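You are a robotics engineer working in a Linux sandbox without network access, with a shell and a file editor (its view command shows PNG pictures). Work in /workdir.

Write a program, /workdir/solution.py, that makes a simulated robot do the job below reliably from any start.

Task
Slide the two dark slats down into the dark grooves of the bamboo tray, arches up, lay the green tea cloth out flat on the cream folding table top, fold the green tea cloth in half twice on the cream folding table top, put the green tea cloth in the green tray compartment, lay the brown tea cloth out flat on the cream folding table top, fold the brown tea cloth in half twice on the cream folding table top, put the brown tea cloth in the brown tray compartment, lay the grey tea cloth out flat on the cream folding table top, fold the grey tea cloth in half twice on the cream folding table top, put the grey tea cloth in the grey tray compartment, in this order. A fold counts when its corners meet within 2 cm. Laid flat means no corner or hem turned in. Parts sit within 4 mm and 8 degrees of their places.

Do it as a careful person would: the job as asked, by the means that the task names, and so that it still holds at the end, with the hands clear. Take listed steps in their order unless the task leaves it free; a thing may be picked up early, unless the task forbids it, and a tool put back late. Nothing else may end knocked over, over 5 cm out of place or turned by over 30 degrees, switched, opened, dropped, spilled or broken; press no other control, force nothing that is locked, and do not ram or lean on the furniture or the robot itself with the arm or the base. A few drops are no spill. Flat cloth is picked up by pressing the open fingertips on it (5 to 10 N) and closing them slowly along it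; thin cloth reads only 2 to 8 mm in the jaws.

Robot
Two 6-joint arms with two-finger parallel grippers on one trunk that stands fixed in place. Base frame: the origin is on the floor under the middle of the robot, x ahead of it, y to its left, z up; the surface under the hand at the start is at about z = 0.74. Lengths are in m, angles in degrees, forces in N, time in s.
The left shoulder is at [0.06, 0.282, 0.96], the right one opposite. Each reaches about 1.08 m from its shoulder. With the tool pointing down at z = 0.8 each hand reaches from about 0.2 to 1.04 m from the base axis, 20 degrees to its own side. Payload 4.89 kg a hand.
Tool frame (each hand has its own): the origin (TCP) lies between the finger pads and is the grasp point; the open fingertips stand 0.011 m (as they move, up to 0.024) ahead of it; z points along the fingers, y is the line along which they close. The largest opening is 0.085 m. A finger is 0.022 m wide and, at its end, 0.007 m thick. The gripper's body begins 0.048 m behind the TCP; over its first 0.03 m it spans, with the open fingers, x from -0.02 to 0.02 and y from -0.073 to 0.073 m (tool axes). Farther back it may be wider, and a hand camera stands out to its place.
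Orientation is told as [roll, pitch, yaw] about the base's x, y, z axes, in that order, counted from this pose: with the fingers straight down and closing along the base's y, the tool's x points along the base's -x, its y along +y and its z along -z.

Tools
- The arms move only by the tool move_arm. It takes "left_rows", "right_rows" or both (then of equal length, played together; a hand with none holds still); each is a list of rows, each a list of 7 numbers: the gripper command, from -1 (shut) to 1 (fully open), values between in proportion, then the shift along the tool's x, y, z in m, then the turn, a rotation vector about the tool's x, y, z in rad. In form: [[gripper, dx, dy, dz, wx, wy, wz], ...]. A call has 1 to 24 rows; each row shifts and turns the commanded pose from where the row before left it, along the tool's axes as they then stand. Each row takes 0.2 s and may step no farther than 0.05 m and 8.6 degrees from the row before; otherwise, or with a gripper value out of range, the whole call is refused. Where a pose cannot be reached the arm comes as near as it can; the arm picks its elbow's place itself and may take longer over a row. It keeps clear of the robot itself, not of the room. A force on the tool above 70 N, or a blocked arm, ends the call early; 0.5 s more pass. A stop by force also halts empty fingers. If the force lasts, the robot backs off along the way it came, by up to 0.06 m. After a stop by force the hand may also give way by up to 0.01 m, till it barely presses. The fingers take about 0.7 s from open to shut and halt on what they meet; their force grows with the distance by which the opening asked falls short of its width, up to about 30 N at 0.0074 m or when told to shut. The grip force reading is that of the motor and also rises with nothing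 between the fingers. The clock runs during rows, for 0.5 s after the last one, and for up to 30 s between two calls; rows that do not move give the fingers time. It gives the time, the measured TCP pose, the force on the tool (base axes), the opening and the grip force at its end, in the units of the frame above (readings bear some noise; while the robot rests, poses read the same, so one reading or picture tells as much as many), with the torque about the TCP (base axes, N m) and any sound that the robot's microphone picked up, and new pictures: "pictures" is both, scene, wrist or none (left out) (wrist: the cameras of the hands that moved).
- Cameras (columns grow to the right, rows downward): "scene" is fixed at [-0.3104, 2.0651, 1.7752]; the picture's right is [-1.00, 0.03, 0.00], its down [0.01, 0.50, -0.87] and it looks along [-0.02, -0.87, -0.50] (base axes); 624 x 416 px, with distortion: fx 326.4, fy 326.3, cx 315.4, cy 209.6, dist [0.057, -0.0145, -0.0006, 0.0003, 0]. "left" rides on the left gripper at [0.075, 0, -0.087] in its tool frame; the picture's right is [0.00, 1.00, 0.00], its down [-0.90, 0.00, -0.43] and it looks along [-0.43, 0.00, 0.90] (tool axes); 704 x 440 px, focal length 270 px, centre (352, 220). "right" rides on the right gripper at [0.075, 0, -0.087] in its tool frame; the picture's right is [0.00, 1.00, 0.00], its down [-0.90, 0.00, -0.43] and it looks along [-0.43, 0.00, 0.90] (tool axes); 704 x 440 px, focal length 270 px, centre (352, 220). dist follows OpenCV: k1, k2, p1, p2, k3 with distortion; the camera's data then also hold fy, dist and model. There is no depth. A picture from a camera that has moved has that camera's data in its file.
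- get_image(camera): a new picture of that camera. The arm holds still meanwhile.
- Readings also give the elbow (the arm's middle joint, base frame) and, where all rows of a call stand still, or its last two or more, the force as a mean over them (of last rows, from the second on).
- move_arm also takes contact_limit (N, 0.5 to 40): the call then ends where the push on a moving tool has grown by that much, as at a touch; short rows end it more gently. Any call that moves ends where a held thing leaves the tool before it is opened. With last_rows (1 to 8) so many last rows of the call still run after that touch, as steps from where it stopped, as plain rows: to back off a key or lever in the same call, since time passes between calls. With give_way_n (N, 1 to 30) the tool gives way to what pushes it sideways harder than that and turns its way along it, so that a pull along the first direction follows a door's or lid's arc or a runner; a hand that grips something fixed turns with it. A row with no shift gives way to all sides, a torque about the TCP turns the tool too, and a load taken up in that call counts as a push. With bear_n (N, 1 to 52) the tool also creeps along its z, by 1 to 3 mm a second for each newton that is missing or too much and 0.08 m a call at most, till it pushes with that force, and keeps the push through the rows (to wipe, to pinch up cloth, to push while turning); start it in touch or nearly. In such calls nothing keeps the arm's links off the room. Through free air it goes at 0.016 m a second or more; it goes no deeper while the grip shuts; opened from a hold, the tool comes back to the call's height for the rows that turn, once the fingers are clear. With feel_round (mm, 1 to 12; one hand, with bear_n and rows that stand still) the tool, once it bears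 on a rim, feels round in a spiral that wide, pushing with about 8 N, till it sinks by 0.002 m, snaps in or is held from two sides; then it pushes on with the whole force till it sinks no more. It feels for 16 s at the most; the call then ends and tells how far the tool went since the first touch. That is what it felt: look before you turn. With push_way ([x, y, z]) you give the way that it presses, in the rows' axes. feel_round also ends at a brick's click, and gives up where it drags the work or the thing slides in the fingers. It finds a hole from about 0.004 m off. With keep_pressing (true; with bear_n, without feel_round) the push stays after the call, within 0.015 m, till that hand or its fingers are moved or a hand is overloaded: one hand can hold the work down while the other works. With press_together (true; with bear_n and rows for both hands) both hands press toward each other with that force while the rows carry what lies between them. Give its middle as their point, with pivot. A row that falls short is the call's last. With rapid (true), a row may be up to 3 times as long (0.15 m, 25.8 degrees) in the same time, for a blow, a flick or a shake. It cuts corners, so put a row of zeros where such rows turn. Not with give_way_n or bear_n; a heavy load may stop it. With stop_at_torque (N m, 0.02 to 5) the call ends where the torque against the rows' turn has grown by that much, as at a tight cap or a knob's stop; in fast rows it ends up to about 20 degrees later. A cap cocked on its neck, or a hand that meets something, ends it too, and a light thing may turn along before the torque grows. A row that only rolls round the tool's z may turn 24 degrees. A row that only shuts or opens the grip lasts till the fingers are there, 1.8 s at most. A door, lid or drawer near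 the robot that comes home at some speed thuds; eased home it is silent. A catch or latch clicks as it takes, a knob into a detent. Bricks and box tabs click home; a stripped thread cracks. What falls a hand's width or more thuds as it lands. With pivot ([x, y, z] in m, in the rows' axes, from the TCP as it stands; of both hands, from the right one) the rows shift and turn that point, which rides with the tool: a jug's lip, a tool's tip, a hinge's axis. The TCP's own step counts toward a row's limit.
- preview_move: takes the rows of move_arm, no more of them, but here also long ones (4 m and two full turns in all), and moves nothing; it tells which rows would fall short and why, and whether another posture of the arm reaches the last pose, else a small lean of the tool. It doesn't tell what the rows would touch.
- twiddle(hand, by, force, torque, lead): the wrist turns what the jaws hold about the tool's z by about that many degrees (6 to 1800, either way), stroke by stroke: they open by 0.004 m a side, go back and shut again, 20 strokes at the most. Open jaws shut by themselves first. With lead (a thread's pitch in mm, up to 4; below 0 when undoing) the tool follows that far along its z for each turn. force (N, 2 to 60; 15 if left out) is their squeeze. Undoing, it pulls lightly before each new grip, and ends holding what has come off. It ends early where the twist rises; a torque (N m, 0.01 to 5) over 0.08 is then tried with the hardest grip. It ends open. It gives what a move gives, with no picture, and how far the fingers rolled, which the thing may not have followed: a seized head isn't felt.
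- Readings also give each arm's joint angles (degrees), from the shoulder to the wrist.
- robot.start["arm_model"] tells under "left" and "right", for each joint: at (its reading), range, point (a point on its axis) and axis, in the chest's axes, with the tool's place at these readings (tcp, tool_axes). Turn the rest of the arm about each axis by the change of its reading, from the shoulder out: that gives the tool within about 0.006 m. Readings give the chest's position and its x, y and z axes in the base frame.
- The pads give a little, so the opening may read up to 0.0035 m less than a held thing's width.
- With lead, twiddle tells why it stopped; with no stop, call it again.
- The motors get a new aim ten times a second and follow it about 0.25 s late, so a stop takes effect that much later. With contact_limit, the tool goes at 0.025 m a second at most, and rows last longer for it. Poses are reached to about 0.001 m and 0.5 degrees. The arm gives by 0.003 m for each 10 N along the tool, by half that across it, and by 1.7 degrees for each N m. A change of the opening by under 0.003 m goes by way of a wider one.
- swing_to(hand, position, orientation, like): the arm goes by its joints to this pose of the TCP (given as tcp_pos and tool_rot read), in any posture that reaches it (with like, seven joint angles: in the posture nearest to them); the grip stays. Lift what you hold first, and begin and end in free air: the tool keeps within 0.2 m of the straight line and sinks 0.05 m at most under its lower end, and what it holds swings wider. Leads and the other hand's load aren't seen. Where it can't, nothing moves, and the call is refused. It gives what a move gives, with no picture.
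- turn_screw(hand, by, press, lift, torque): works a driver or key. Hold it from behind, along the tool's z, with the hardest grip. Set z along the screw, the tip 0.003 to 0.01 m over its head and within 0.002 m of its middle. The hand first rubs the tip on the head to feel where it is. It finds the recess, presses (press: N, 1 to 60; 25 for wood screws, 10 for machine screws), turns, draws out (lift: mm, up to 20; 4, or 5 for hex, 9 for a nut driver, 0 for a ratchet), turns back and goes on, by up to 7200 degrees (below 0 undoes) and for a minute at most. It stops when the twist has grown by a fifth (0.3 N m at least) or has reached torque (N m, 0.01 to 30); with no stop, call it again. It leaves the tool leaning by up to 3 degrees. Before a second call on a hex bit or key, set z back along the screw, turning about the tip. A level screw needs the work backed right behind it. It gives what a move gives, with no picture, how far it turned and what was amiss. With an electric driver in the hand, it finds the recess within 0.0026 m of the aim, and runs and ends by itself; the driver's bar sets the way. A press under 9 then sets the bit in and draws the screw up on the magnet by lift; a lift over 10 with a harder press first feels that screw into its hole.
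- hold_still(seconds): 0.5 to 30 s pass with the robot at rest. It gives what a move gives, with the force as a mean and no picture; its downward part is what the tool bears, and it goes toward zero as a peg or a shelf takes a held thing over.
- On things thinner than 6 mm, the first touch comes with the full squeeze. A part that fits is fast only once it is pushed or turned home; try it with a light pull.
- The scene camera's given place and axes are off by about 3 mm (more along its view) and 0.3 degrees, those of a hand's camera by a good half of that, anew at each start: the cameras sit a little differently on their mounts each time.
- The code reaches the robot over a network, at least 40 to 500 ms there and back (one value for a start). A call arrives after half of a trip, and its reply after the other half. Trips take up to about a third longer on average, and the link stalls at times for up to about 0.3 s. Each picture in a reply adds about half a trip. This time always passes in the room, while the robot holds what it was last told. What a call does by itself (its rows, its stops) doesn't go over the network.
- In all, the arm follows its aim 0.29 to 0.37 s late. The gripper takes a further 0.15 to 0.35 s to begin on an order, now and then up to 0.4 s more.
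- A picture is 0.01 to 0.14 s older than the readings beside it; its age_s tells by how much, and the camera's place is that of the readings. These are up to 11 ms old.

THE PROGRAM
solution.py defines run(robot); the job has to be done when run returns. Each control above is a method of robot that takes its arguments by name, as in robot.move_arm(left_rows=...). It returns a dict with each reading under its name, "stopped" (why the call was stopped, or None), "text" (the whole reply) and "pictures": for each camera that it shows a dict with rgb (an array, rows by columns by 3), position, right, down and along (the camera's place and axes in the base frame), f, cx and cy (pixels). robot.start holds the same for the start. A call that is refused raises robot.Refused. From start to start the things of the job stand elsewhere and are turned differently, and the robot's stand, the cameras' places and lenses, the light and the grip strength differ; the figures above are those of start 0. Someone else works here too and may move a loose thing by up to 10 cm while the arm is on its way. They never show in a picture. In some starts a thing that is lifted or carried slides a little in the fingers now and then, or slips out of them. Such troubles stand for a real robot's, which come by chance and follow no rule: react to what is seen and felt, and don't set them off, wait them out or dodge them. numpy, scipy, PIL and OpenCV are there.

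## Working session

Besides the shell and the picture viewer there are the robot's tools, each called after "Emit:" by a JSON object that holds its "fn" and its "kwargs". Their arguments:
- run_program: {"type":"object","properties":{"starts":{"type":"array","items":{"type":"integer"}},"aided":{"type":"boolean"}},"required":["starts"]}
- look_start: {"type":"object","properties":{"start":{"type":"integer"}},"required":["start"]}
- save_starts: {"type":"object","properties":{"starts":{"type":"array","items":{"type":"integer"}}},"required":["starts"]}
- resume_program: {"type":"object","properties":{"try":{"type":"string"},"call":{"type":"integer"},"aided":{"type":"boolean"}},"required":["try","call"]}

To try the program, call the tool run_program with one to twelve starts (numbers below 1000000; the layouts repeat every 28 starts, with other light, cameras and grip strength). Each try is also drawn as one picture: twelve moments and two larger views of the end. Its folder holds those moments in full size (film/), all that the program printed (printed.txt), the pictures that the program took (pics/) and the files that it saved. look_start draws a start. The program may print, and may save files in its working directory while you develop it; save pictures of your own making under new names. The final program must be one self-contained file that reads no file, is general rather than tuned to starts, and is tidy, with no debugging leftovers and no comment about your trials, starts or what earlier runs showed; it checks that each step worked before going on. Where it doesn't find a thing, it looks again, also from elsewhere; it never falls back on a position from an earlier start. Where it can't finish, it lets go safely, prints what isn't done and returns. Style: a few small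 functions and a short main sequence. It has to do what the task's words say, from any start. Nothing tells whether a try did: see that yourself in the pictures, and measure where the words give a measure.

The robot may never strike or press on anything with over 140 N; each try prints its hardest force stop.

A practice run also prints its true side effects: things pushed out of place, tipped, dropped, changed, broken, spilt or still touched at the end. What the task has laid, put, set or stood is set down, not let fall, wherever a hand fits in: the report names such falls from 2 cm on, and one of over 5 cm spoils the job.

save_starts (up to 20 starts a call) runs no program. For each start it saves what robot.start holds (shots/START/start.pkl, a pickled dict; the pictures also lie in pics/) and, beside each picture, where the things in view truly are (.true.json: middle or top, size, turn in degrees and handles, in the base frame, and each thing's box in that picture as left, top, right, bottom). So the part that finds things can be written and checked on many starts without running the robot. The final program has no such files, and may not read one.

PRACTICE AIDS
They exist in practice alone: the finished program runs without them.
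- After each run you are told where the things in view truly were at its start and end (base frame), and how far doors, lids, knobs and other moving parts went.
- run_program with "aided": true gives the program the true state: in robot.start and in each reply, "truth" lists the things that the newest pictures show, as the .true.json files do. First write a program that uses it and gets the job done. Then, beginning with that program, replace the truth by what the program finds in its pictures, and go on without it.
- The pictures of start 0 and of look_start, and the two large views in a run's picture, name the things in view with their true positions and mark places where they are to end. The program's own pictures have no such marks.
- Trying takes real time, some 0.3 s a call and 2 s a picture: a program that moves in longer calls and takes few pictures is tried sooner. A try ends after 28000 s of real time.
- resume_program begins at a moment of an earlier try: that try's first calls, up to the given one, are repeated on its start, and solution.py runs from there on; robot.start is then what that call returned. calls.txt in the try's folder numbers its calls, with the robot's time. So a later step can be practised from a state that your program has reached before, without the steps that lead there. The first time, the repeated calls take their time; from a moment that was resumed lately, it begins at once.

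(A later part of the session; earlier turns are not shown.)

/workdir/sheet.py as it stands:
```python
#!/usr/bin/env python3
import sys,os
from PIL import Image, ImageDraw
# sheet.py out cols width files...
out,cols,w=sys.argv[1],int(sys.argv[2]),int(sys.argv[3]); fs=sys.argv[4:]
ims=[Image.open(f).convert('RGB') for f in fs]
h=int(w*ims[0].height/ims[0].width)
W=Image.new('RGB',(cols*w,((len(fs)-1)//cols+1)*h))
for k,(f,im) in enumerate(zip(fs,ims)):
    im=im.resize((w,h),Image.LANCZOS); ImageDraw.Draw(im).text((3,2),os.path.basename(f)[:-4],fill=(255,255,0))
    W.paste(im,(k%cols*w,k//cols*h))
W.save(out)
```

View /workdir/v/a.png

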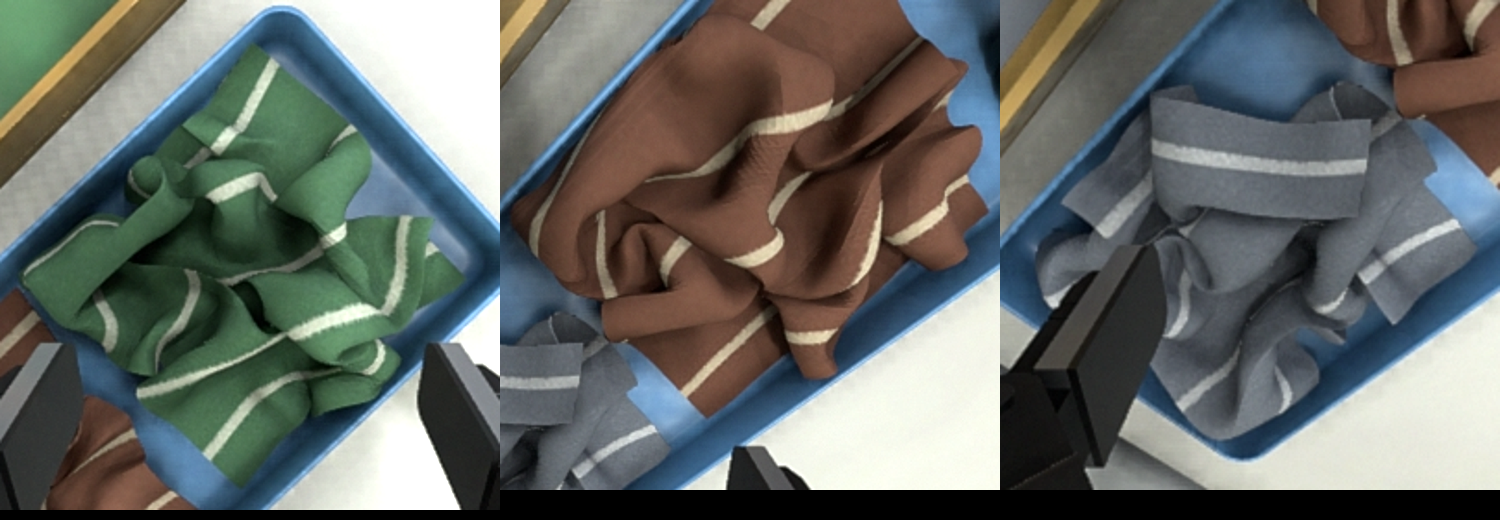

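```bash
cd /workdir; cat > dev/lib0.py <<'E'
import time, os, re
import numpy as np
import cv2
from scipy.spatial.transform import Rotation as Rot
np.set_printoptions(precision=4, suppress=True, linewidth=200)
R0 = np.diag([-1., 1., -1.])
BASE = {'left': np.array([0.06, 0.42, 0.96]), 'right': np.array([0.06, -0.42, 0.96])}
UP = np.array([0, 0, 1.])
ZT = 0.74
def START(): return int(re.search(r'start(\d+)', os.getcwd()).group(1))
def rpy(r, p, y): return Rot.from_euler('xyz', [r, p, y], degrees=True).as_matrix() @ R0
def dirv(a): return np.array([np.cos(np.radians(a)), np.sin(np.radians(a)), 0])
def ang(v): return np.degrees(np.arctan2(v[1], v[0]))
def unit(v): return np.array(v, float) / np.linalg.norm(v)
def tool(yaw, tilt=0): return rpy(0, -tilt, yaw)   # fingers lean toward azimuth yaw
def UV(u, v, z=ZT): return dirv(45) * u + dirv(135) * v + UP * z
def toUV(p): return np.array([p @ dirv(45), p @ dirv(135), p[2]])
def gcmd(w): return float(np.clip(w / 0.0425 - 1, -1, 1))
def tipext(w): return 0.024 - 0.013 * (w / 0.085) ** 2
def stretch(h, p, R):
    w = p - 0.242 * R[:, 2] - BASE[h]; d = np.hypot(*w[:2]); r = np.sqrt(max(d * d - 0.134 ** 2, 1e-6))
    a = np.arctan2(w[1], w[0]) + (1 if h == 'left' else -1) * np.arcsin(min(1, 0.134 / d))
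    f = np.array([np.cos(a), np.sin(a), 0]); n = np.cross(UP, f); k = unit(np.cross(R[:, 2], n))
    return np.hypot(r - 0.1 * k @ f, w[2] - 0.1 * k[2])

class Bot:
    def __init__(s, robot):
        s.r = robot; s.last = robot.start; s.g = {}; s.cmd = {}; s.n = 0
        for h in ('left', 'right'):
            s.cmd[h] = s.pose(h); s.g[h] = gcmd(s.last[h + '_width']) if s.last[h + '_width'] > 0.012 else -1.
        s.t0 = time.time()
    def pose(s, h): return np.array(s.last[h + '_tcp_pos']), rpy(*s.last[h + '_tool_rot'])
    def F(s, h): return np.array(s.last[h + '_ft_force'])
    def rows(s, h, poses, grips):
        p, R = s.cmd[h]; out = []
        for (q, Q), g in zip(poses, grips):
            out.append([float(g)] + list(map(float, R.T @ (q - p))) + list(map(float, Rot.from_matrix(R.T @ Q).as_rotvec())))
            p, R = q, Q
        return out
    def play(s, paths, grips=None, **kw):
        n = max(len(v) for v in paths.values())
        n = max([n] + [len(g) for g in (grips or {}).values() if np.ndim(g)])
        G = {}
        for h in paths:
            paths[h] = list(paths[h]) + [paths[h][-1]] * (n - len(paths[h]))
            g = (grips or {}).get(h, s.g[h]); G[h] = list(g) + [g[-1]] * (n - len(g)) if np.ndim(g) else [g] * n
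        pics = kw.pop('pictures', None)
        for i in range(0, n, 24):
            a = {h + '_rows': s.rows(h, paths[h][i:i + 24], G[h][i:i + 24]) for h in paths}
            if pics and i + 24 >= n: a['pictures'] = pics
            t = time.time(); ts = s.last['time_s']
            s.last = s.r.move_arm(**a, **kw); s.n += 1
            msg = f"  #{s.n} n{len(list(a.values())[0])} {s.last['time_s']-ts:.1f}/{time.time()-t:.0f}s {s.last['stopped'] or ''}"
            for h in paths:
                s.cmd[h] = paths[h][min(i + 24, n) - 1]; s.g[h] = G[h][min(i + 24, n) - 1]
                e = s.pose(h)[0] - s.cmd[h][0]
                msg += f" {h[0]} {s.last[h+'_tcp_pos']} e{np.round(e*1000).astype(int)} w{s.last[h+'_width']} F{s.last[h+'_ft_force']}"
                if s.last['stopped'] or 'bear_n' in kw or np.linalg.norm(e) > 0.012 or (np.linalg.norm(e) > 0.002 and np.linalg.norm(s.F(h)) < 2.5): s.cmd[h] = s.pose(h)
            print(msg)
            if s.last['stopped']: break
        return s.last
    def line(s, h, *way, step=0.045, turn=8., n=None):
        p, R = s.cmd[h]; out = []
        for q, Q in way:
            q = p if q is None else np.array(q, float); Q = R if Q is None else Q
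            w = Rot.from_matrix(Q @ R.T).as_rotvec()
            m = max(n or 1, int(np.ceil(max(np.linalg.norm(q - p) / step, np.degrees(np.linalg.norm(w)) / turn))))
            out += [(p + (q - p) * k / m, Rot.from_rotvec(w * k / m).as_matrix() @ R) for k in range(1, m + 1)]
            p, R = q, Q
        return out
    def go(s, h, p=None, R=None, g=None, step=0.045, **kw):
        return s.play({h: s.line(h, (p, R), step=step)}, None if g is None else {h: g}, **kw)
    def go2(s, *ways, step=0.045, grips=None, **kw):
        """ways: (pl, Rl, pr, Rr)"""
        keep = dict(s.cmd); P = {'left': [], 'right': []}
        for pl, Rl, pr, Rr in ways:
            n = max(len(s.line('left', (pl, Rl), step=step)), len(s.line('right', (pr, Rr), step=step)))
            for h, w in (('left', (pl, Rl)), ('right', (pr, Rr))):
                P[h] += s.line(h, w, step=step, n=n); s.cmd[h] = P[h][-1]
        s.cmd = keep
        return s.play(P, grips, **kw)
    def img(s, cam):
        r = s.r.get_image(camera=cam); s.n += 1
        if 'truth' in r: s.truth = r['truth']
        return r['pictures'][cam]
    def lookpose(s, target, dist, yaw, tilt=-25.5):
        R = tool(yaw, tilt); along = R @ np.array([-0.43, 0, 0.903])
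        return np.array(target) - along * dist - R @ np.array([0.075, 0, -0.087]), R
    def look(s, h, target, dist, yaw, tilt=-25.5):
        return s.go(h, *s.lookpose(target, dist, yaw, tilt), pictures='wrist')['pictures'][h]
    def pinch(s, h, pt, R, w=0.04, force=6, high=0.05):
        p = np.array(pt) - R[:, 2] * tipext(w) + UP * 0.011 * np.hypot(*R[:2, 2])
        s.play({h: s.line(h, (p + UP * high, R), (p + UP * 0.005, R))}, {h: gcmd(w)})
        s.play({h: [s.cmd[h]]}, {h: [gcmd(w)] + list(np.linspace(gcmd(w), -1, 6)) + [-1]}, bear_n=force)
def things(r, name):
    return [x for x in r['truth'] if x['name'] == name]
E
cat > dev/e2.py <<'E'
def run(robot):
    print('wall', time.ctime())
    b = Bot(robot); st = START()
    g = things(robot.start, 'green tea cloth')[0]; c = np.array(g['centre'])
    bk = things(robot.start, 'narrow basket')[0]; yaw = bk['yaw'] + 180; bu, bv = dirv(yaw), dirv(yaw + 90)
    def corner(su, sv):
        p = np.array(max(g['corners'], key=lambda p: np.array(p) @ (su * bu + sv * bv))); p[2] = 0.745
        return p - su * bu * 0.018 - sv * bv * 0.015
    front = toUV(np.array(things(robot.start, 'cream folding table top')[0]['top']))[1] + 0.345
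    if st == 0:
        b.go('right', [0.45, -0.25, 1.0])
        b.pinch('left', corner(1, -1), tool(yaw))
        b.go('left', b.cmd['left'][0] + UP * 0.05, pictures='wrist')
        H = np.array([0.7, 0.15, 1.22])
        b.go2((H, tool(45), *b.lookpose(H - UP * 0.2, 0.35, 45, 50)), pictures='wrist')
        for y in (0, -45, -90):
            b.go('left', H, tool(y)); b.img('right')
        b.go('left', UV(0.85, -0.55, 1.1), tool(0, 15))
        b.go('left', UV(0.65, -0.28, 0.78), tool(0, 0), step=0.03)
        b.go('left', g=0)
        b.look('left', UV(0.76, -0.42), 0.35, 0, -10)
    else:
        b.go('left', [0.65, 0.35, 1.05])
        b.pinch('right', corner(-1, 1), tool(yaw, 10))
        b.go('right', b.cmd['right'][0] + UP * 0.01 - bu * 0.01, tool(yaw, 30), pictures='wrist')
        b.pinch('left', corner(1, -1 if st == 15 else 1), tool(yaw - 180 if False else yaw, -20))
        b.go('left', b.cmd['left'][0] + UP * 0.02, pictures='wrist')
        m = np.array([0.65, 0.1, 1.1]); d = dirv(45)
        b.go2((b.cmd['left'][0] + UP * 0.1, None, b.cmd['right'][0] + UP * 0.1, None), (m + d * 0.11, tool(45, -10), m - d * 0.11, tool(45, 10)), pictures='both')
        for D in (np.arange(0.30, 0.42, 0.015) if st == 15 else np.arange(0.23, 0.31, 0.01)):
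            b.go2((m + d * D / 2, None, m - d * D / 2, None))
            t = (b.F('right') - b.F('left')) @ d / 2; print('D', D, 't', t)
            if t > 2.0 or b.last['stopped']: break
        b.img('left'); b.img('right'); b.img('scene')
        D -= 0.01; U = 0.62
        b.go2((UV(U + D, -0.5, 1.03), tool(10, 20), UV(U, -0.5, 1.03), tool(45, 20)))
        b.go2((UV(U + D, -0.28, 0.775), tool(45, 0), UV(U, -0.28, 0.775), tool(45, 10)), step=0.025, pictures='both')
        b.go2((None, None, None, None), grips={'left': 0, 'right': 0})
        b.go2((b.cmd['left'][0] + UP * 0.1, None, b.cmd['right'][0] + UP * 0.1, None), (*b.lookpose(UV(0.76, -0.42), 0.35, 0, -10), np.array([0.5, -0.15, 1.0]), None), pictures='wrist')
    print('wall', time.ctime())
E
cat dev/lib0.py dev/e2.py > solution.py
```

```text
(no output)
```

Emit:
{"fn": "run_program", "kwargs": {"starts": [0,15,6], "aided": true}}

```text
start 0: the program ran to its end; ended at 36 s after 15 calls; force stops 0; side effects: none; picture: runs/004_start0/film.png
truly, at the start (base frame, m): bamboo tray middle [0.651, -0.229, 0.756], turned -135.0 degrees; dark slat middle [0.419, 0.003, 0.765], turned -135.0 degrees; dark slat middle [0.447, -0.025, 0.765], turned -135.0 degrees; green tea cloth middle [0.67, 0.042, 0.758]; cream folding table top top [0.992, 0.152, 0.74], turned -135.0 degrees; green tray compartment top [0.534, -0.112, 0.747], turned -135.0 degrees; brown tea cloth middle [0.787, -0.087, 0.758]; brown tray compartment top [0.651, -0.229, 0.747], turned -135.0 degrees; grey tea cloth middle [0.904, -0.209, 0.761]; grey tray compartment top [0.767, -0.346, 0.747], turned -135.0 degrees; narrow basket middle [0.785, -0.081, 0.757], turned -137.0 degrees
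truly, at the end (base frame, m): bamboo tray middle [0.651, -0.229, 0.756], turned -135.0 degrees; dark slat middle [0.419, 0.003, 0.765], turned -135.0 degrees; dark slat middle [0.447, -0.025, 0.765], turned -135.0 degrees; green tea cloth middle [0.721, 0.248, 0.752]; cream folding table top top [0.992, 0.152, 0.74], turned -135.0 degrees; green tray compartment top [0.534, -0.112, 0.747], turned -135.0 degrees; brown tea cloth middle [0.787, -0.087, 0.758]; brown tray compartment top [0.651, -0.229, 0.747], turned -135.0 degrees; grey tea cloth middle [0.904, -0.209, 0.761]; grey tray compartment top [0.767, -0.346, 0.747], turned -135.0 degrees; narrow basket middle [0.785, -0.081, 0.757], turned -137.0 degrees
wall Mon Dec 21 18:11:57 2026
  #1 n5 1.9/2s  r [0.4501, -0.2497, 0.9995] e[0 0 0] w0.0851 F[-0.6, -0.2, 0.6]
  #2 n11 3.0/5s  l [0.7499, 0.0362, 0.771] e[0 0 0] w0.0409 F[-0.2, -0.3, 0.3]
  #3 n8 7.5/43s  l [0.7506, 0.0361, 0.7694] e[ 1 -1 -2] w0.0023 F[0.7, 0.0, 5.2]
  #4 n2 1.3/10s  l [0.7504, 0.0364, 0.8162] e[ 0  0 -3] w0.0023 F[-0.1, 0.8, 0.3]
  #5 n10 3.1/18s  l [0.697, 0.1519, 1.2181] e[-3  2 -2] w0.0023 F[0.7, 0.3, -0.5] r [0.5424, -0.0078, 1.1093] e[1 1 0] w0.0851 F[-0.4, 0.2, -0.3]
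  #6 n6 2.4/9s  l [0.7005, 0.1502, 1.2205] e[1 0 0] w0.0023 F[0.1, -0.5, 0.1]
  #8 n6 2.5/9s  l [0.7006, 0.1496, 1.2211] e[1 0 1] w0.0023 F[0.4, 0.8, -0.2]
  #10 n6 2.6/10s  l [0.7008, 0.1496, 1.2211] e[1 0 1] w0.0023 F[0.0, -0.3, -0.5]
  #12 n12 3.1/13s  l [0.9023, 0.1924, 1.1374] e[-88 -20  37] w0.0023 F[0.1, 0.3, -0.4]
  #13 n15 3.9/14s  l [0.6597, 0.2654, 0.78] e[2 4 0] w0.0023 F[-0.5, 0.5, 0.6]
  #14 n1 1.8/6s  l [0.6598, 0.2653, 0.7801] e[0 0 0] w0.0425 F[0.4, 0.3, 0.2]
  #15 n6 2.2/6s  l [0.7986, 0.2415, 0.9771] e[-1  1 -2] w0.0425 F[0.5, -0.1, -0.4]
wall Mon Dec 21 18:14:29 2026

start 15: the program ran to its end; ended at 50 s after 23 calls; force stops 1, the hardest at 70 N; side effects: none; picture: runs/004_start15/film.png
truly, at the start (base frame, m): bamboo tray middle [0.651, -0.229, 0.756], turned -135.0 degrees; dark slat middle [0.419, 0.003, 0.765], turned -135.0 degrees; dark slat middle [0.447, -0.025, 0.765], turned -135.0 degrees; green tea cloth middle [0.615, 0.066, 0.758]; cream folding table top top [0.992, 0.152, 0.74], turned -135.0 degrees; green tray compartment top [0.534, -0.112, 0.747], turned -135.0 degrees; brown tea cloth middle [0.739, -0.056, 0.758]; brown tray compartment top [0.651, -0.229, 0.747], turned -135.0 degrees; grey tea cloth middle [0.864, -0.171, 0.761]; grey tray compartment top [0.767, -0.346, 0.747], turned -135.0 degrees; narrow basket middle [0.737, -0.05, 0.757], turned -134.0 degrees
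truly, at the end (base frame, m): bamboo tray middle [0.651, -0.229, 0.756], turned -135.0 degrees; dark slat middle [0.419, 0.003, 0.765], turned -135.0 degrees; dark slat middle [0.447, -0.025, 0.765], turned -135.0 degrees; green tea cloth middle [0.903, 0.406, 0.75]; cream folding table top top [0.992, 0.152, 0.74], turned -135.0 degrees; green tray compartment top [0.534, -0.112, 0.747], turned -135.0 degrees; brown tea cloth middle [0.74, -0.055, 0.758]; brown tray compartment top [0.651, -0.229, 0.747], turned -135.0 degrees; grey tea cloth middle [0.864, -0.17, 0.761]; grey tray compartment top [0.767, -0.346, 0.747], turned -135.0 degrees; narrow basket middle [0.738, -0.049, 0.757], turned -134.0 degrees
  #5 n11 3.3/7s  l [0.7005, 0.0709, 0.7726] e[ 1  0 -1] w0.0406 F[-2.5, -3.7, 4.5]
  #6 n8 8.7/51s  l [0.7007, 0.0713, 0.7714] e[ 1  1 -2] w0.0053 F[-1.3, -2.5, 6.4]
  #7 n1 1.7/10s  l [0.7, 0.0705, 0.7887] e[-1 -1 -3] w0.0018 F[0.4, -0.5, 0.2]
  #8 n9 2.9/24s  l [0.727, 0.1791, 1.0998] e[-1  1  0] w0.0018 F[0.0, -0.3, -0.2] r [0.5697, 0.0248, 1.0986] e[-3  3 -1] w0.0001 F[-0.5, -0.3, 0.1]
  #9 n1 1.7/7s  l [0.7591, 0.2084, 1.0977] e[ 3  2 -2] w0.0018 F[-0.3, -0.7, -0.5] r [0.5459, -0.0063, 1.1019] e[2 0 2] w0.0001 F[-1.0, -0.2, 0.5]
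D 0.3 t -0.0707106781186548
  #10 n1 1.1/5s  l [0.7605, 0.2113, 1.1012] e[-1  0  1] w0.0018 F[1.2, -0.2, -0.3] r [0.5382, -0.0114, 1.1002] e[0 0 0] w0.0001 F[0.4, 0.5, 0.0]
D 0.315 t -0.03535533905932741
  #11 n1 1.1/5s  l [0.7639, 0.2169, 1.1025] e[-3  0  2] w0.0018 F[-0.2, 0.1, -0.2] r [0.5336, -0.0167, 1.0998] e[0 0 0] w0.0001 F[0.2, 0.9, -0.1]
D 0.33 t 0.4242640687119285
  #12 n1 1.1/4s  l [0.773, 0.2211, 1.0996] e[ 1 -1  0] w0.0018 F[-1.2, 0.2, -0.1] r [0.5277, -0.0225, 1.0988] e[ 0 -1 -1] w0.0001 F[0.4, -0.4, 0.6]
D 0.34500000000000003 t 0.35355339059327384
  #13 n1 1.1/3s  l [0.7772, 0.2259, 1.0999] e[ 0 -1  0] w0.0018 F[-0.1, 0.3, 0.9] r [0.5227, -0.0275, 1.1011] e[0 0 1] w0.0001 F[-0.5, 1.0, -0.8]
D 0.36000000000000004 t 0.10606601717798206
  #14 n1 1.1/4s  l [0.7824, 0.2323, 1.0995] e[ 0  0 -1] w0.0018 F[0.1, 0.4, 0.6] r [0.5176, -0.0327, 1.1006] e[0 0 1] w0.0001 F[-0.2, 0.6, 0.4]
D 0.37500000000000006 t -0.035355339059327424
  #15 n1 1.1/4s  l [0.7868, 0.2367, 1.0994] e[-1 -1 -1] w0.0018 F[1.0, 1.0, -0.3] r [0.5114, -0.0385, 1.1001] e[-1 -1  0] w0.0001 F[-0.1, 0.0, 0.5]
D 0.39000000000000007 t -0.742462120245875
  #16 n1 1.1/3s  l [0.7927, 0.2422, 1.0995] e[ 0 -1 -1] w0.0018 F[0.3, 0.0, 0.1] r [0.5063, -0.0438, 1.0996] e[-1 -1  0] w0.0001 F[-0.9, 0.0, -0.5]
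D 0.4050000000000001 t -0.4242640687119285
  #20 n8 3.4/7s  l [0.9325, 0.3023, 1.0636] e[-139  -62   34] w0.0018 F[0.0, -0.2, 0.3] r [0.6805, 0.035, 1.0548] e[-111  -50   25] w0.0001 F[-0.6, 0.2, -0.4]
  #21 n15 3.9/14s  l [0.9159, 0.5226, 0.7749] e[0 3 0] w0.0018 F[0.5, 0.1, -0.6] r [0.6423, 0.2421, 0.7762] e[6 2 1] w0.0001 F[-0.8, 0.4, -0.1]
  #22 n1 2.1/6s  l [0.9159, 0.5225, 0.7742] e[ 0  0 -1] w0.042 F[0.3, -0.3, -0.3] r [0.6425, 0.2414, 0.7759] e[ 0 -1  0] w0.0428 F[-0.8, -0.4, 0.6]
  #23 n13 4.4/6s  l [0.8002, 0.2396, 0.9787] e[ 0 -1  0] w0.042 F[0.6, -0.1, 0.3] r [0.4997, -0.1479, 1.0035] e[0 2 4] w0.0428 F[-0.5, -0.2, -0.2]
wall Mon Dec 21 18:15:01 2026

start 6: the program ran to its end; ended at 48 s after 23 calls; force stops 0; side effects: none; picture: runs/004_start6/film.png
truly, at the start (base frame, m): bamboo tray middle [0.647, -0.238, 0.756], turned -136.0 degrees; dark slat middle [0.39, 0.009, 0.761], turned -136.0 degrees; dark slat middle [0.447, -0.025, 0.765], turned -135.0 degrees; green tea cloth middle [0.593, 0.088, 0.758]; cream folding table top top [0.992, 0.152, 0.74], turned -135.0 degrees; green tray compartment top [0.532, -0.12, 0.747], turned -136.0 degrees; brown tea cloth middle [0.723, -0.027, 0.758]; brown tray compartment top [0.647, -0.238, 0.747], turned -136.0 degrees; grey tea cloth middle [0.853, -0.136, 0.761]; grey tray compartment top [0.762, -0.356, 0.747], turned -136.0 degrees; narrow basket middle [0.721, -0.022, 0.757], turned -131.0 degrees
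truly, at the end (base frame, m): bamboo tray middle [0.647, -0.238, 0.756], turned -136.0 degrees; dark slat middle [0.39, 0.009, 0.761], turned -136.0 degrees; dark slat middle [0.447, -0.025, 0.765], turned -135.0 degrees; green tea cloth middle [0.593, 0.089, 0.758]; cream folding table top top [0.992, 0.152, 0.74], turned -135.0 degrees; green tray compartment top [0.532, -0.12, 0.747], turned -136.0 degrees; brown tea cloth middle [0.724, -0.027, 0.758]; brown tray compartment top [0.647, -0.238, 0.747], turned -136.0 degrees; grey tea cloth middle [0.854, -0.135, 0.761]; grey tray compartment top [0.762, -0.356, 0.747], turned -136.0 degrees; narrow basket middle [0.721, -0.021, 0.757], turned -131.0 degrees
.0]
  #3 n8 3.8/7s  r [0.5115, 0.0855, 0.7798] e[  2  -4 -10] w0.0 F[0.3, -0.1, 0.6]
  #4 n3 1.7/4s  r [0.5043, 0.0779, 0.7902] e[-1  0  0] w0.0 F[-0.5, 0.1, 0.2]
  #5 n9 3.0/6s  l [0.5916, 0.1745, 0.7913] e[ 1 -1 18] w0.0432 F[-3.3, -5.5, 48.3]
  #6 n8 2.8/20s  l [0.5929, 0.1792, 0.7866] e[ 1  5 -5] w0.0 F[0.0, -0.4, 0.3]
  #7 n1 1.2/9s  l [0.5932, 0.1792, 0.8064] e[0 0 0] w0.0 F[-0.9, 0.1, 0.2]
  #8 n9 3.1/7s  l [0.7292, 0.1777, 1.099] e[ 1  0 -1] w0.0 F[-0.1, 0.5, 0.1] r [0.572, 0.0224, 1.0993] e[ 0  0 -1] w0.0 F[0.8, 0.1, 0.2]
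  #9 n1 1.7/2s  l [0.732, 0.1814, 1.099] e[ 1  0 -1] w0.0 F[0.5, 0.2, 0.5] r [0.5686, 0.0194, 1.1003] e[0 1 0] w0.0 F[0.6, -0.3, 0.3]
D 0.23 t -0.1414213562373095
  #10 n1 1.2/2s  l [0.7355, 0.1846, 1.0996] e[1 0 0] w0.0 F[0.8, -0.2, 0.1] r [0.565, 0.0163, 1.1] e[0 1 0] w0.0 F[-0.2, -0.1, 0.8]
D 0.24000000000000002 t -0.3181980515339464
  #11 n1 1.3/2s  l [0.739, 0.1883, 1.0995] e[ 1  0 -1] w0.0 F[-0.2, -0.3, 0.7] r [0.5613, 0.0129, 1.0997] e[0 1 0] w0.0 F[-0.7, 0.4, 0.1]
D 0.25 t 0.07071067811865472
  #12 n1 1.2/2s  l [0.7426, 0.1916, 1.1006] e[1 0 1] w0.0 F[-0.6, 0.4, 0.6] r [0.557, 0.0091, 1.1006] e[-1  1  1] w0.0 F[0.1, -0.4, -0.5]
D 0.26 t -0.035355339059327355
  #13 n1 1.2/2s  l [0.7459, 0.1951, 1.0995] e[ 0  0 -1] w0.0 F[-0.4, 0.0, 0.0] r [0.5541, 0.0063, 1.1004] e[0 2 0] w0.0 F[-0.4, 0.1, 0.0]
D 0.27 t 0.035355339059327376
  #14 n1 1.2/2s  l [0.7491, 0.1989, 1.0998] e[0 0 0] w0.0 F[0.3, 0.1, 0.1] r [0.5506, 0.0024, 1.1006] e[0 1 1] w0.0 F[-0.1, 0.3, -0.5]
D 0.28 t -0.0707106781186548
  #15 n1 1.2/2s  l [0.7527, 0.2017, 1.0998] e[ 0 -1  0] w0.0 F[0.6, 0.1, 0.3] r [0.5472, -0.001, 1.1003] e[0 2 0] w0.0 F[0.1, 0.7, 0.4]
D 0.29000000000000004 t 0.035355339059327334
  #16 n1 1.2/2s  l [0.7566, 0.2054, 1.0998] e[ 1 -1  0] w0.0 F[0.8, 0.2, -0.3] r [0.5438, -0.0049, 1.101] e[0 1 1] w0.0 F[0.7, -0.4, 0.7]
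D 0.30000000000000004 t -0.24748737341529167
  #20 n7 5.0/5s  l [0.9977, 0.2885, 1.0308] e[ 1 -1  1] w0.0 F[0.1, 0.5, -0.1] r [0.7917, 0.0862, 1.0305] e[0 1 0] w0.0 F[0.8, -0.2, -0.8]
  #21 n14 4.8/9s  l [0.8423, 0.446, 0.7752] e[1 1 0] w0.0 F[-0.3, 0.6, 0.2] r [0.6378, 0.2407, 0.7755] e[1 0 0] w0.0 F[-0.2, -0.1, 0.7]
  #22 n1 2.3/3s  l [0.8424, 0.446, 0.7753] e[1 1 0] w0.0429 F[0.7, -1.0, 0.1] r [0.6378, 0.2407, 0.7755] e[1 0 0] w0.0429 F[-0.2, 0.3, -0.1]
  #23 n13 3.8/6s  l [0.8001, 0.2399, 0.9776] e[ 0 -1 -1] w0.0429 F[-0.4, 0.1, 0.1] r [0.5014, -0.1495, 1.0013] e[1 1 1] w0.0429 F[0.4, -0.9, 0.3]
wall Mon Dec 21 18:13:41 2026
```

```bash
cd /workdir; for d in $(ls -dt runs/* | head -3); do echo $d; cut -c1-220 $d/printed.txt; ls $d/pics | grep png | tr '\n' ' '; done
```

```text
runs/004_start15
wall Mon Dec 21 18:11:56 2026
  #1 n5 1.9/2s  l [0.6498, 0.352, 1.0499] e[0 2 0] w0.0852 F[-0.4, -0.5, 0.8]
  #2 n11 3.1/4s stopped in row 11 (right hand): the force on the tool passed its limit at 70 N (the readings are from after the stop); the commanded pose is now the measured one r [0.5328, 0.0675, 0.7924] e[-2  0 20] w0.
  #3 n8 3.7/7s  r [0.5348, 0.0689, 0.7815] e[  2   1 -11] w0.0001 F[-0.1, 1.0, -0.9]
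  #4 n3 1.5/4s  r [0.527, 0.0613, 0.7924] e[-1  0  1] w0.0001 F[-0.6, -0.1, -0.5]
  #5 n11 3.3/7s  l [0.7005, 0.0709, 0.7726] e[ 1  0 -1] w0.0406 F[-2.5, -3.7, 4.5]
  #6 n8 8.7/51s  l [0.7007, 0.0713, 0.7714] e[ 1  1 -2] w0.0053 F[-1.3, -2.5, 6.4]
  #7 n1 1.7/10s  l [0.7, 0.0705, 0.7887] e[-1 -1 -3] w0.0018 F[0.4, -0.5, 0.2]
  #8 n9 2.9/24s  l [0.727, 0.1791, 1.0998] e[-1  1  0] w0.0018 F[0.0, -0.3, -0.2] r [0.5697, 0.0248, 1.0986] e[-3  3 -1] w0.0001 F[-0.5, -0.3, 0.1]
  #9 n1 1.7/7s  l [0.7591, 0.2084, 1.0977] e[ 3  2 -2] w0.0018 F[-0.3, -0.7, -0.5] r [0.5459, -0.0063, 1.1019] e[2 0 2] w0.0001 F[-1.0, -0.2, 0.5]
D 0.3 t -0.0707106781186548
  #10 n1 1.1/5s  l [0.7605, 0.2113, 1.1012] e[-1  0  1] w0.0018 F[1.2, -0.2, -0.3] r [0.5382, -0.0114, 1.1002] e[0 0 0] w0.0001 F[0.4, 0.5, 0.0]
D 0.315 t -0.03535533905932741
  #11 n1 1.1/5s  l [0.7639, 0.2169, 1.1025] e[-3  0  2] w0.0018 F[-0.2, 0.1, -0.2] r [0.5336, -0.0167, 1.0998] e[0 0 0] w0.0001 F[0.2, 0.9, -0.1]
D 0.33 t 0.4242640687119285
  #12 n1 1.1/4s  l [0.773, 0.2211, 1.0996] e[ 1 -1  0] w0.0018 F[-1.2, 0.2, -0.1] r [0.5277, -0.0225, 1.0988] e[ 0 -1 -1] w0.0001 F[0.4, -0.4, 0.6]
D 0.34500000000000003 t 0.35355339059327384
  #13 n1 1.1/3s  l [0.7772, 0.2259, 1.0999] e[ 0 -1  0] w0.0018 F[-0.1, 0.3, 0.9] r [0.5227, -0.0275, 1.1011] e[0 0 1] w0.0001 F[-0.5, 1.0, -0.8]
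D 0.36000000000000004 t 0.10606601717798206
  #14 n1 1.1/4s  l [0.7824, 0.2323, 1.0995] e[ 0  0 -1] w0.0018 F[0.1, 0.4, 0.6] r [0.5176, -0.0327, 1.1006] e[0 0 1] w0.0001 F[-0.2, 0.6, 0.4]
D 0.37500000000000006 t -0.035355339059327424
  #15 n1 1.1/4s  l [0.7868, 0.2367, 1.0994] e[-1 -1 -1] w0.0018 F[1.0, 1.0, -0.3] r [0.5114, -0.0385, 1.1001] e[-1 -1  0] w0.0001 F[-0.1, 0.0, 0.5]
D 0.39000000000000007 t -0.742462120245875
  #16 n1 1.1/3s  l [0.7927, 0.2422, 1.0995] e[ 0 -1 -1] w0.0018 F[0.3, 0.0, 0.1] r [0.5063, -0.0438, 1.0996] e[-1 -1  0] w0.0001 F[-0.9, 0.0, -0.5]
D 0.4050000000000001 t -0.4242640687119285
  #20 n8 3.4/7s  l [0.9325, 0.3023, 1.0636] e[-139  -62   34] w0.0018 F[0.0, -0.2, 0.3] r [0.6805, 0.035, 1.0548] e[-111  -50   25] w0.0001 F[-0.6, 0.2, -0.4]
  #21 n15 3.9/14s  l [0.9159, 0.5226, 0.7749] e[0 3 0] w0.0018 F[0.5, 0.1, -0.6] r [0.6423, 0.2421, 0.7762] e[6 2 1] w0.0001 F[-0.8, 0.4, -0.1]
  #22 n1 2.1/6s  l [0.9159, 0.5225, 0.7742] e[ 0  0 -1] w0.042 F[0.3, -0.3, -0.3] r [0.6425, 0.2414, 0.7759] e[ 0 -1  0] w0.0428 F[-0.8, -0.4, 0.6]
  #23 n13 4.4/6s  l [0.8002, 0.2396, 0.9787] e[ 0 -1  0] w0.042 F[0.6, -0.1, 0.3] r [0.4997, -0.1479, 1.0035] e[0 2 4] w0.0428 F[-0.5, -0.2, -0.2]
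wall Mon Dec 21 18:15:01 2026
000_left.png 000_right.png 000_scene.png 005_right.png 010_left.png 011_left.png 011_right.png 011_scene.png 021_left.png 022_right.png 023_scene.png 025_left.png 025_right.png 025_scene.png 027_left.png 027_right.png runs/004_start0
wall Mon Dec 21 18:11:57 2026
  #1 n5 1.9/2s  r [0.4501, -0.2497, 0.9995] e[0 0 0] w0.0851 F[-0.6, -0.2, 0.6]
  #2 n11 3.0/5s  l [0.7499, 0.0362, 0.771] e[0 0 0] w0.0409 F[-0.2, -0.3, 0.3]
  #3 n8 7.5/43s  l [0.7506, 0.0361, 0.7694] e[ 1 -1 -2] w0.0023 F[0.7, 0.0, 5.2]
  #4 n2 1.3/10s  l [0.7504, 0.0364, 0.8162] e[ 0  0 -3] w0.0023 F[-0.1, 0.8, 0.3]
  #5 n10 3.1/18s  l [0.697, 0.1519, 1.2181] e[-3  2 -2] w0.0023 F[0.7, 0.3, -0.5] r [0.5424, -0.0078, 1.1093] e[1 1 0] w0.0851 F[-0.4, 0.2, -0.3]
  #6 n6 2.4/9s  l [0.7005, 0.1502, 1.2205] e[1 0 0] w0.0023 F[0.1, -0.5, 0.1]
  #8 n6 2.5/9s  l [0.7006, 0.1496, 1.2211] e[1 0 1] w0.0023 F[0.4, 0.8, -0.2]
  #10 n6 2.6/10s  l [0.7008, 0.1496, 1.2211] e[1 0 1] w0.0023 F[0.0, -0.3, -0.5]
  #12 n12 3.1/13s  l [0.9023, 0.1924, 1.1374] e[-88 -20  37] w0.0023 F[0.1, 0.3, -0.4]
  #13 n15 3.9/14s  l [0.6597, 0.2654, 0.78] e[2 4 0] w0.0023 F[-0.5, 0.5, 0.6]
  #14 n1 1.8/6s  l [0.6598, 0.2653, 0.7801] e[0 0 0] w0.0425 F[0.4, 0.3, 0.2]
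  #15 n6 2.2/6s  l [0.7986, 0.2415, 0.9771] e[-1  1 -2] w0.0425 F[0.5, -0.1, -0.4]
wall Mon Dec 21 18:14:29 2026
000_left.png 000_right.png 000_scene.png 005_left.png 006_left.png 006_right.png 009_right.png 011_right.png 013_right.png 019_left.png runs/004_start6
wall Mon Dec 21 18:11:57 2026
  #1 n2 2.0/2s  l [0.65, 0.3505, 1.0503] e[0 1 0] w0.0851 F[0.1, 0.2, 0.7]
  #2 n13 3.6/5s  r [0.5099, 0.0891, 0.7902] e[-3  3 17] w0.0447 F[-8.6, -2.6, 36.0]
  #3 n8 3.8/7s  r [0.5115, 0.0855, 0.7798] e[  2  -4 -10] w0.0 F[0.3, -0.1, 0.6]
  #4 n3 1.7/4s  r [0.5043, 0.0779, 0.7902] e[-1  0  0] w0.0 F[-0.5, 0.1, 0.2]
  #5 n9 3.0/6s  l [0.5916, 0.1745, 0.7913] e[ 1 -1 18] w0.0432 F[-3.3, -5.5, 48.3]
  #6 n8 2.8/20s  l [0.5929, 0.1792, 0.7866] e[ 1  5 -5] w0.0 F[0.0, -0.4, 0.3]
  #7 n1 1.2/9s  l [0.5932, 0.1792, 0.8064] e[0 0 0] w0.0 F[-0.9, 0.1, 0.2]
  #8 n9 3.1/7s  l [0.7292, 0.1777, 1.099] e[ 1  0 -1] w0.0 F[-0.1, 0.5, 0.1] r [0.572, 0.0224, 1.0993] e[ 0  0 -1] w0.0 F[0.8, 0.1, 0.2]
  #9 n1 1.7/2s  l [0.732, 0.1814, 1.099] e[ 1  0 -1] w0.0 F[0.5, 0.2, 0.5] r [0.5686, 0.0194, 1.1003] e[0 1 0] w0.0 F[0.6, -0.3, 0.3]
D 0.23 t -0.1414213562373095
  #10 n1 1.2/2s  l [0.7355, 0.1846, 1.0996] e[1 0 0] w0.0 F[0.8, -0.2, 0.1] r [0.565, 0.0163, 1.1] e[0 1 0] w0.0 F[-0.2, -0.1, 0.8]
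D 0.24000000000000002 t -0.3181980515339464
  #11 n1 1.3/2s  l [0.739, 0.1883, 1.0995] e[ 1  0 -1] w0.0 F[-0.2, -0.3, 0.7] r [0.5613, 0.0129, 1.0997] e[0 1 0] w0.0 F[-0.7, 0.4, 0.1]
D 0.25 t 0.07071067811865472
  #12 n1 1.2/2s  l [0.7426, 0.1916, 1.1006] e[1 0 1] w0.0 F[-0.6, 0.4, 0.6] r [0.557, 0.0091, 1.1006] e[-1  1  1] w0.0 F[0.1, -0.4, -0.5]
D 0.26 t -0.035355339059327355
  #13 n1 1.2/2s  l [0.7459, 0.1951, 1.0995] e[ 0  0 -1] w0.0 F[-0.4, 0.0, 0.0] r [0.5541, 0.0063, 1.1004] e[0 2 0] w0.0 F[-0.4, 0.1, 0.0]
D 0.27 t 0.035355339059327376
  #14 n1 1.2/2s  l [0.7491, 0.1989, 1.0998] e[0 0 0] w0.0 F[0.3, 0.1, 0.1] r [0.5506, 0.0024, 1.1006] e[0 1 1] w0.0 F[-0.1, 0.3, -0.5]
D 0.28 t -0.0707106781186548
  #15 n1 1.2/2s  l [0.7527, 0.2017, 1.0998] e[ 0 -1  0] w0.0 F[0.6, 0.1, 0.3] r [0.5472, -0.001, 1.1003] e[0 2 0] w0.0 F[0.1, 0.7, 0.4]
D 0.29000000000000004 t 0.035355339059327334
  #16 n1 1.2/2s  l [0.7566, 0.2054, 1.0998] e[ 1 -1  0] w0.0 F[0.8, 0.2, -0.3] r [0.5438, -0.0049, 1.101] e[0 1 1] w0.0 F[0.7, -0.4, 0.7]
D 0.30000000000000004 t -0.24748737341529167
  #20 n7 5.0/5s  l [0.9977, 0.2885, 1.0308] e[ 1 -1  1] w0.0 F[0.1, 0.5, -0.1] r [0.7917, 0.0862, 1.0305] e[0 1 0] w0.0 F[0.8, -0.2, -0.8]
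  #21 n14 4.8/9s  l [0.8423, 0.446, 0.7752] e[1 1 0] w0.0 F[-0.3, 0.6, 0.2] r [0.6378, 0.2407, 0.7755] e[1 0 0] w0.0 F[-0.2, -0.1, 0.7]
  #22 n1 2.3/3s  l [0.8424, 0.446, 0.7753] e[1 1 0] w0.0429 F[0.7, -1.0, 0.1] r [0.6378, 0.2407, 0.7755] e[1 0 0] w0.0429 F[-0.2, 0.3, -0.1]
  #23 n13 3.8/6s  l [0.8001, 0.2399, 0.9776] e[ 0 -1 -1] w0.0429 F[-0.4, 0.1, 0.1] r [0.5014, -0.1495, 1.0013] e[1 1 1] w0.0429 F[0.4, -0.9, 0.3]
wall Mon Dec 21 18:13:41 2026
000_left.png 000_right.png 000_scene.png 005_right.png 010_left.png 011_left.png 011_right.png 011_scene.png 021_left.png 023_right.png 024_scene.png 026_left.png 026_right.png 026_scene.png 028_left.png 028_right.png 
```

```bash
cd /workdir; P=runs/004_start0/pics; Q=runs/004_start15/pics; ./sheet.py v/a.png 3 520 $P/005_left.png $P/006_left.png $P/006_right.png $P/009_right.png $P/011_right.png $P/013_right.png $P/019_left.png $Q/005_right.png $Q/027_left.png
```

```text
(no output)
```

View /workdir/v/a.png

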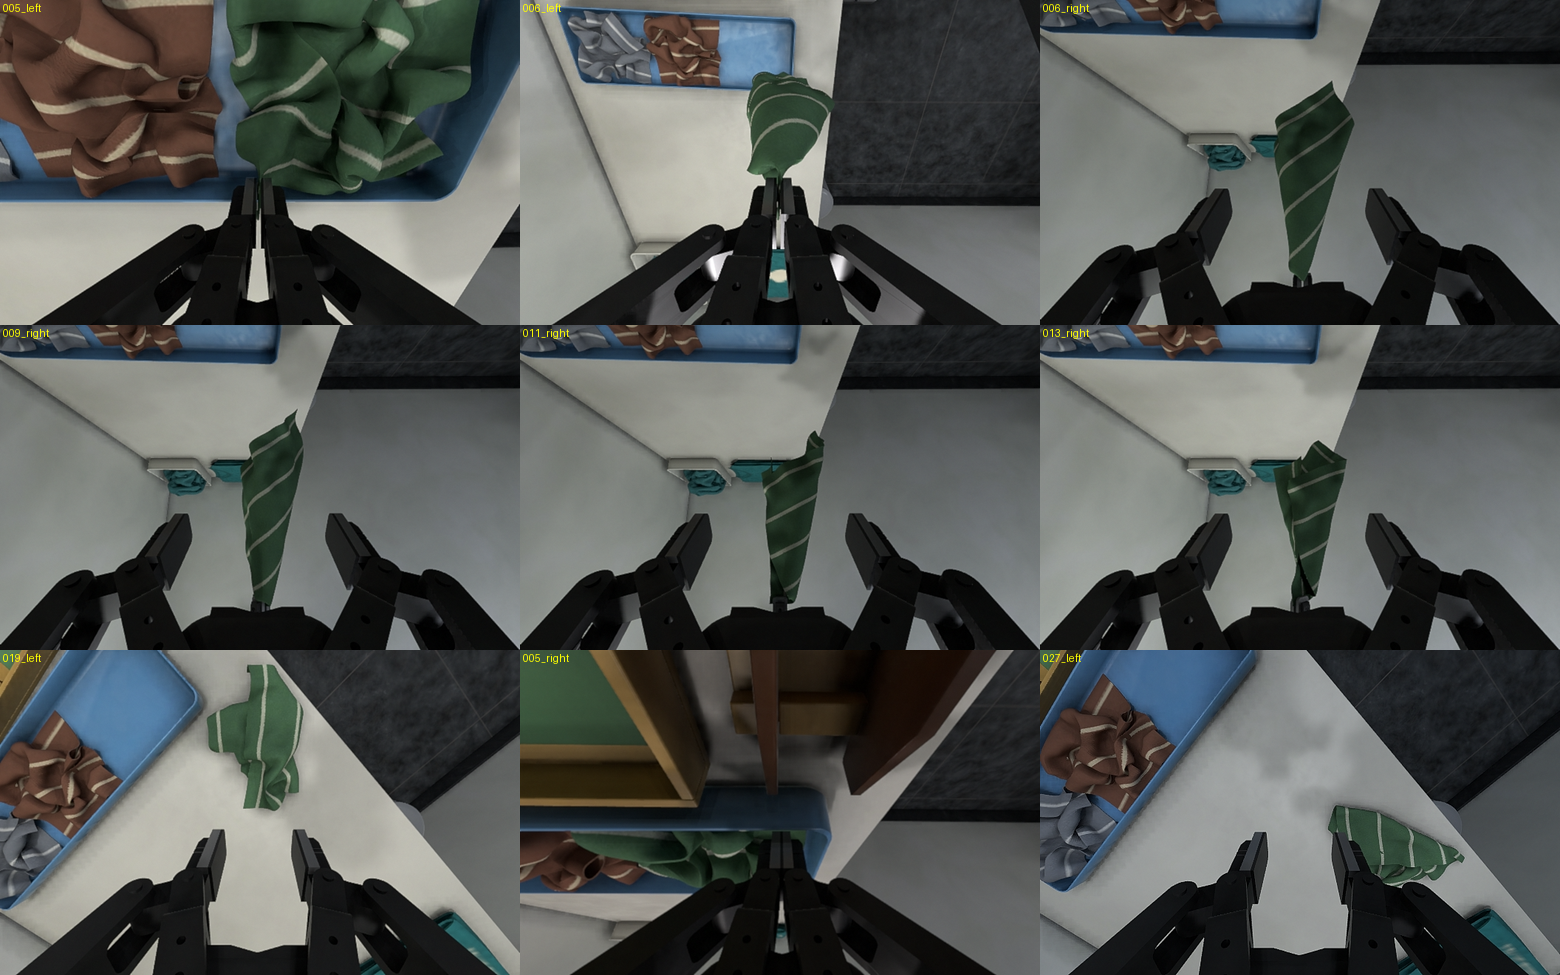

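```bash
cd /workdir
python3 - <<'E'
import json,numpy as np,cv2
P='runs/004_start0/pics/'
for n in ['006','009','011','013']:
    c=json.load(open(P+n+'_right.json')); im=cv2.imread(P+n+'_right.png').astype(int)
    m=(im[...,1]>im[...,2]*1.25)&(im[...,1]>im[...,0]*1.2)&(im[...,1]>20); m[:60]=0
    m=cv2.morphologyEx(m.astype(np.uint8),cv2.MORPH_OPEN,np.ones((2,2)))
    ys,xs=np.nonzero(m); k=ys.argmin(); u,v=xs[k],ys[k]
    d=np.array(c['along'])+np.array(c['right'])*(u-352)/c['f']+np.array(c['down'])*(v-220)/c['f']; o=np.array(c['position'])
    t=(np.array([0.7,0.15])-o[:2])@d[:2]/(d[:2]@d[:2]); print(n,u,v,o+t*d, 1.22-0.024-(o+t*d)[2])
E
cat > dev/e3.py <<'E'
import sys
def logto(): sys.stdout = open('log.txt', 'w', buffering=1)
def run(robot):
    logto()
    b = Bot(robot); st = START()
    if st == 0:
        b.go('right', [0.5, -0.3, 1.0]); b.go('left', [0.7, 0.4, 1.0])
        for h, az in (('left', -5), ('right', 35)):
          for z, tl in ((0.765, 0), (0.765, 20), (0.765, 40), (1.05, 0), (1.05, 40), (1.05, 70)):
            R = tool(az + (-8 if h == 'left' else 8), tl)
            for sw in (0.78, 0.80, 0.81, 0.815, 0.82):
                lo, hi = 0.5, 1.2
                for _ in range(20):
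                    d = (lo + hi) / 2; p = BASE[h] + dirv(az) * d; p[2] = z
                    if stretch(h, p, R) > sw: hi = d
                    else: lo = d
                r = robot.preview_move(**{h + '_rows': b.rows(h, [(p, R)], [1])})
                print(h, z, tl, sw, round(d, 3), r['text'][:110] if isinstance(r, dict) else r)
        for w in (0.085, 0.06, 0.04, 0.02, 0.0):
            b.go('left', UV(0.75, -0.35, 0.775), tool(0), g=gcmd(w))
            b.go('left', UV(0.75, -0.35, 0.745), step=0.003, contact_limit=3)
            print(w, b.last['left_tcp_pos'], b.F('left'))
        print(b.last['text'])
E
cat dev/lib0.py dev/e3.py > solution.py
```

```text
006 394 113 [0.65262949 0.18349323 0.86814151] 0.3278584921394221
009 399 120 [0.64686568 0.18604312 0.88131234] 0.3146876637478886
011 399 145 [0.64838659 0.18538261 0.91916707] 0.2768329253343449
013 375 159 [0.6771791  0.16917951 0.93511443] 0.26088557078378594
```

Emit:
{"fn": "run_program", "kwargs": {"starts": [0]}}

```text
start 0: the program ran to its end; ended at 42 s after 72 calls; force stops 0; side effects: none; picture: runs/005_start0/film.png
truly, at the start (base frame, m): bamboo tray middle [0.651, -0.229, 0.756], turned -135.0 degrees; dark slat middle [0.419, 0.003, 0.765], turned -135.0 degrees; dark slat middle [0.447, -0.025, 0.765], turned -135.0 degrees; green tea cloth middle [0.67, 0.042, 0.758]; cream folding table top top [0.992, 0.152, 0.74], turned -135.0 degrees; green tray compartment top [0.534, -0.112, 0.747], turned -135.0 degrees; brown tea cloth middle [0.787, -0.087, 0.758]; brown tray compartment top [0.651, -0.229, 0.747], turned -135.0 degrees; grey tea cloth middle [0.904, -0.209, 0.761]; grey tray compartment top [0.767, -0.346, 0.747], turned -135.0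 degrees; narrow basket middle [0.785, -0.081, 0.757], turned -137.0 degrees
truly, at the end (base frame, m): bamboo tray middle [0.651, -0.229, 0.756], turned -135.0 degrees; dark slat middle [0.419, 0.003, 0.765], turned -135.0 degrees; dark slat middle [0.447, -0.025, 0.765], turned -135.0 degrees; green tea cloth middle [0.67, 0.042, 0.758]; cream folding table top top [0.992, 0.152, 0.74], turned -135.0 degrees; green tray compartment top [0.534, -0.112, 0.747], turned -135.0 degrees; brown tea cloth middle [0.787, -0.087, 0.758]; brown tray compartment top [0.651, -0.229, 0.747], turned -135.0 degrees; grey tea cloth middle [0.904, -0.209, 0.761]; grey tray compartment top [0.767, -0.346, 0.747], turned -135.0 degrees; narrow basket middle [0.785, -0.081, 0.757], turned -137.0 degrees
```

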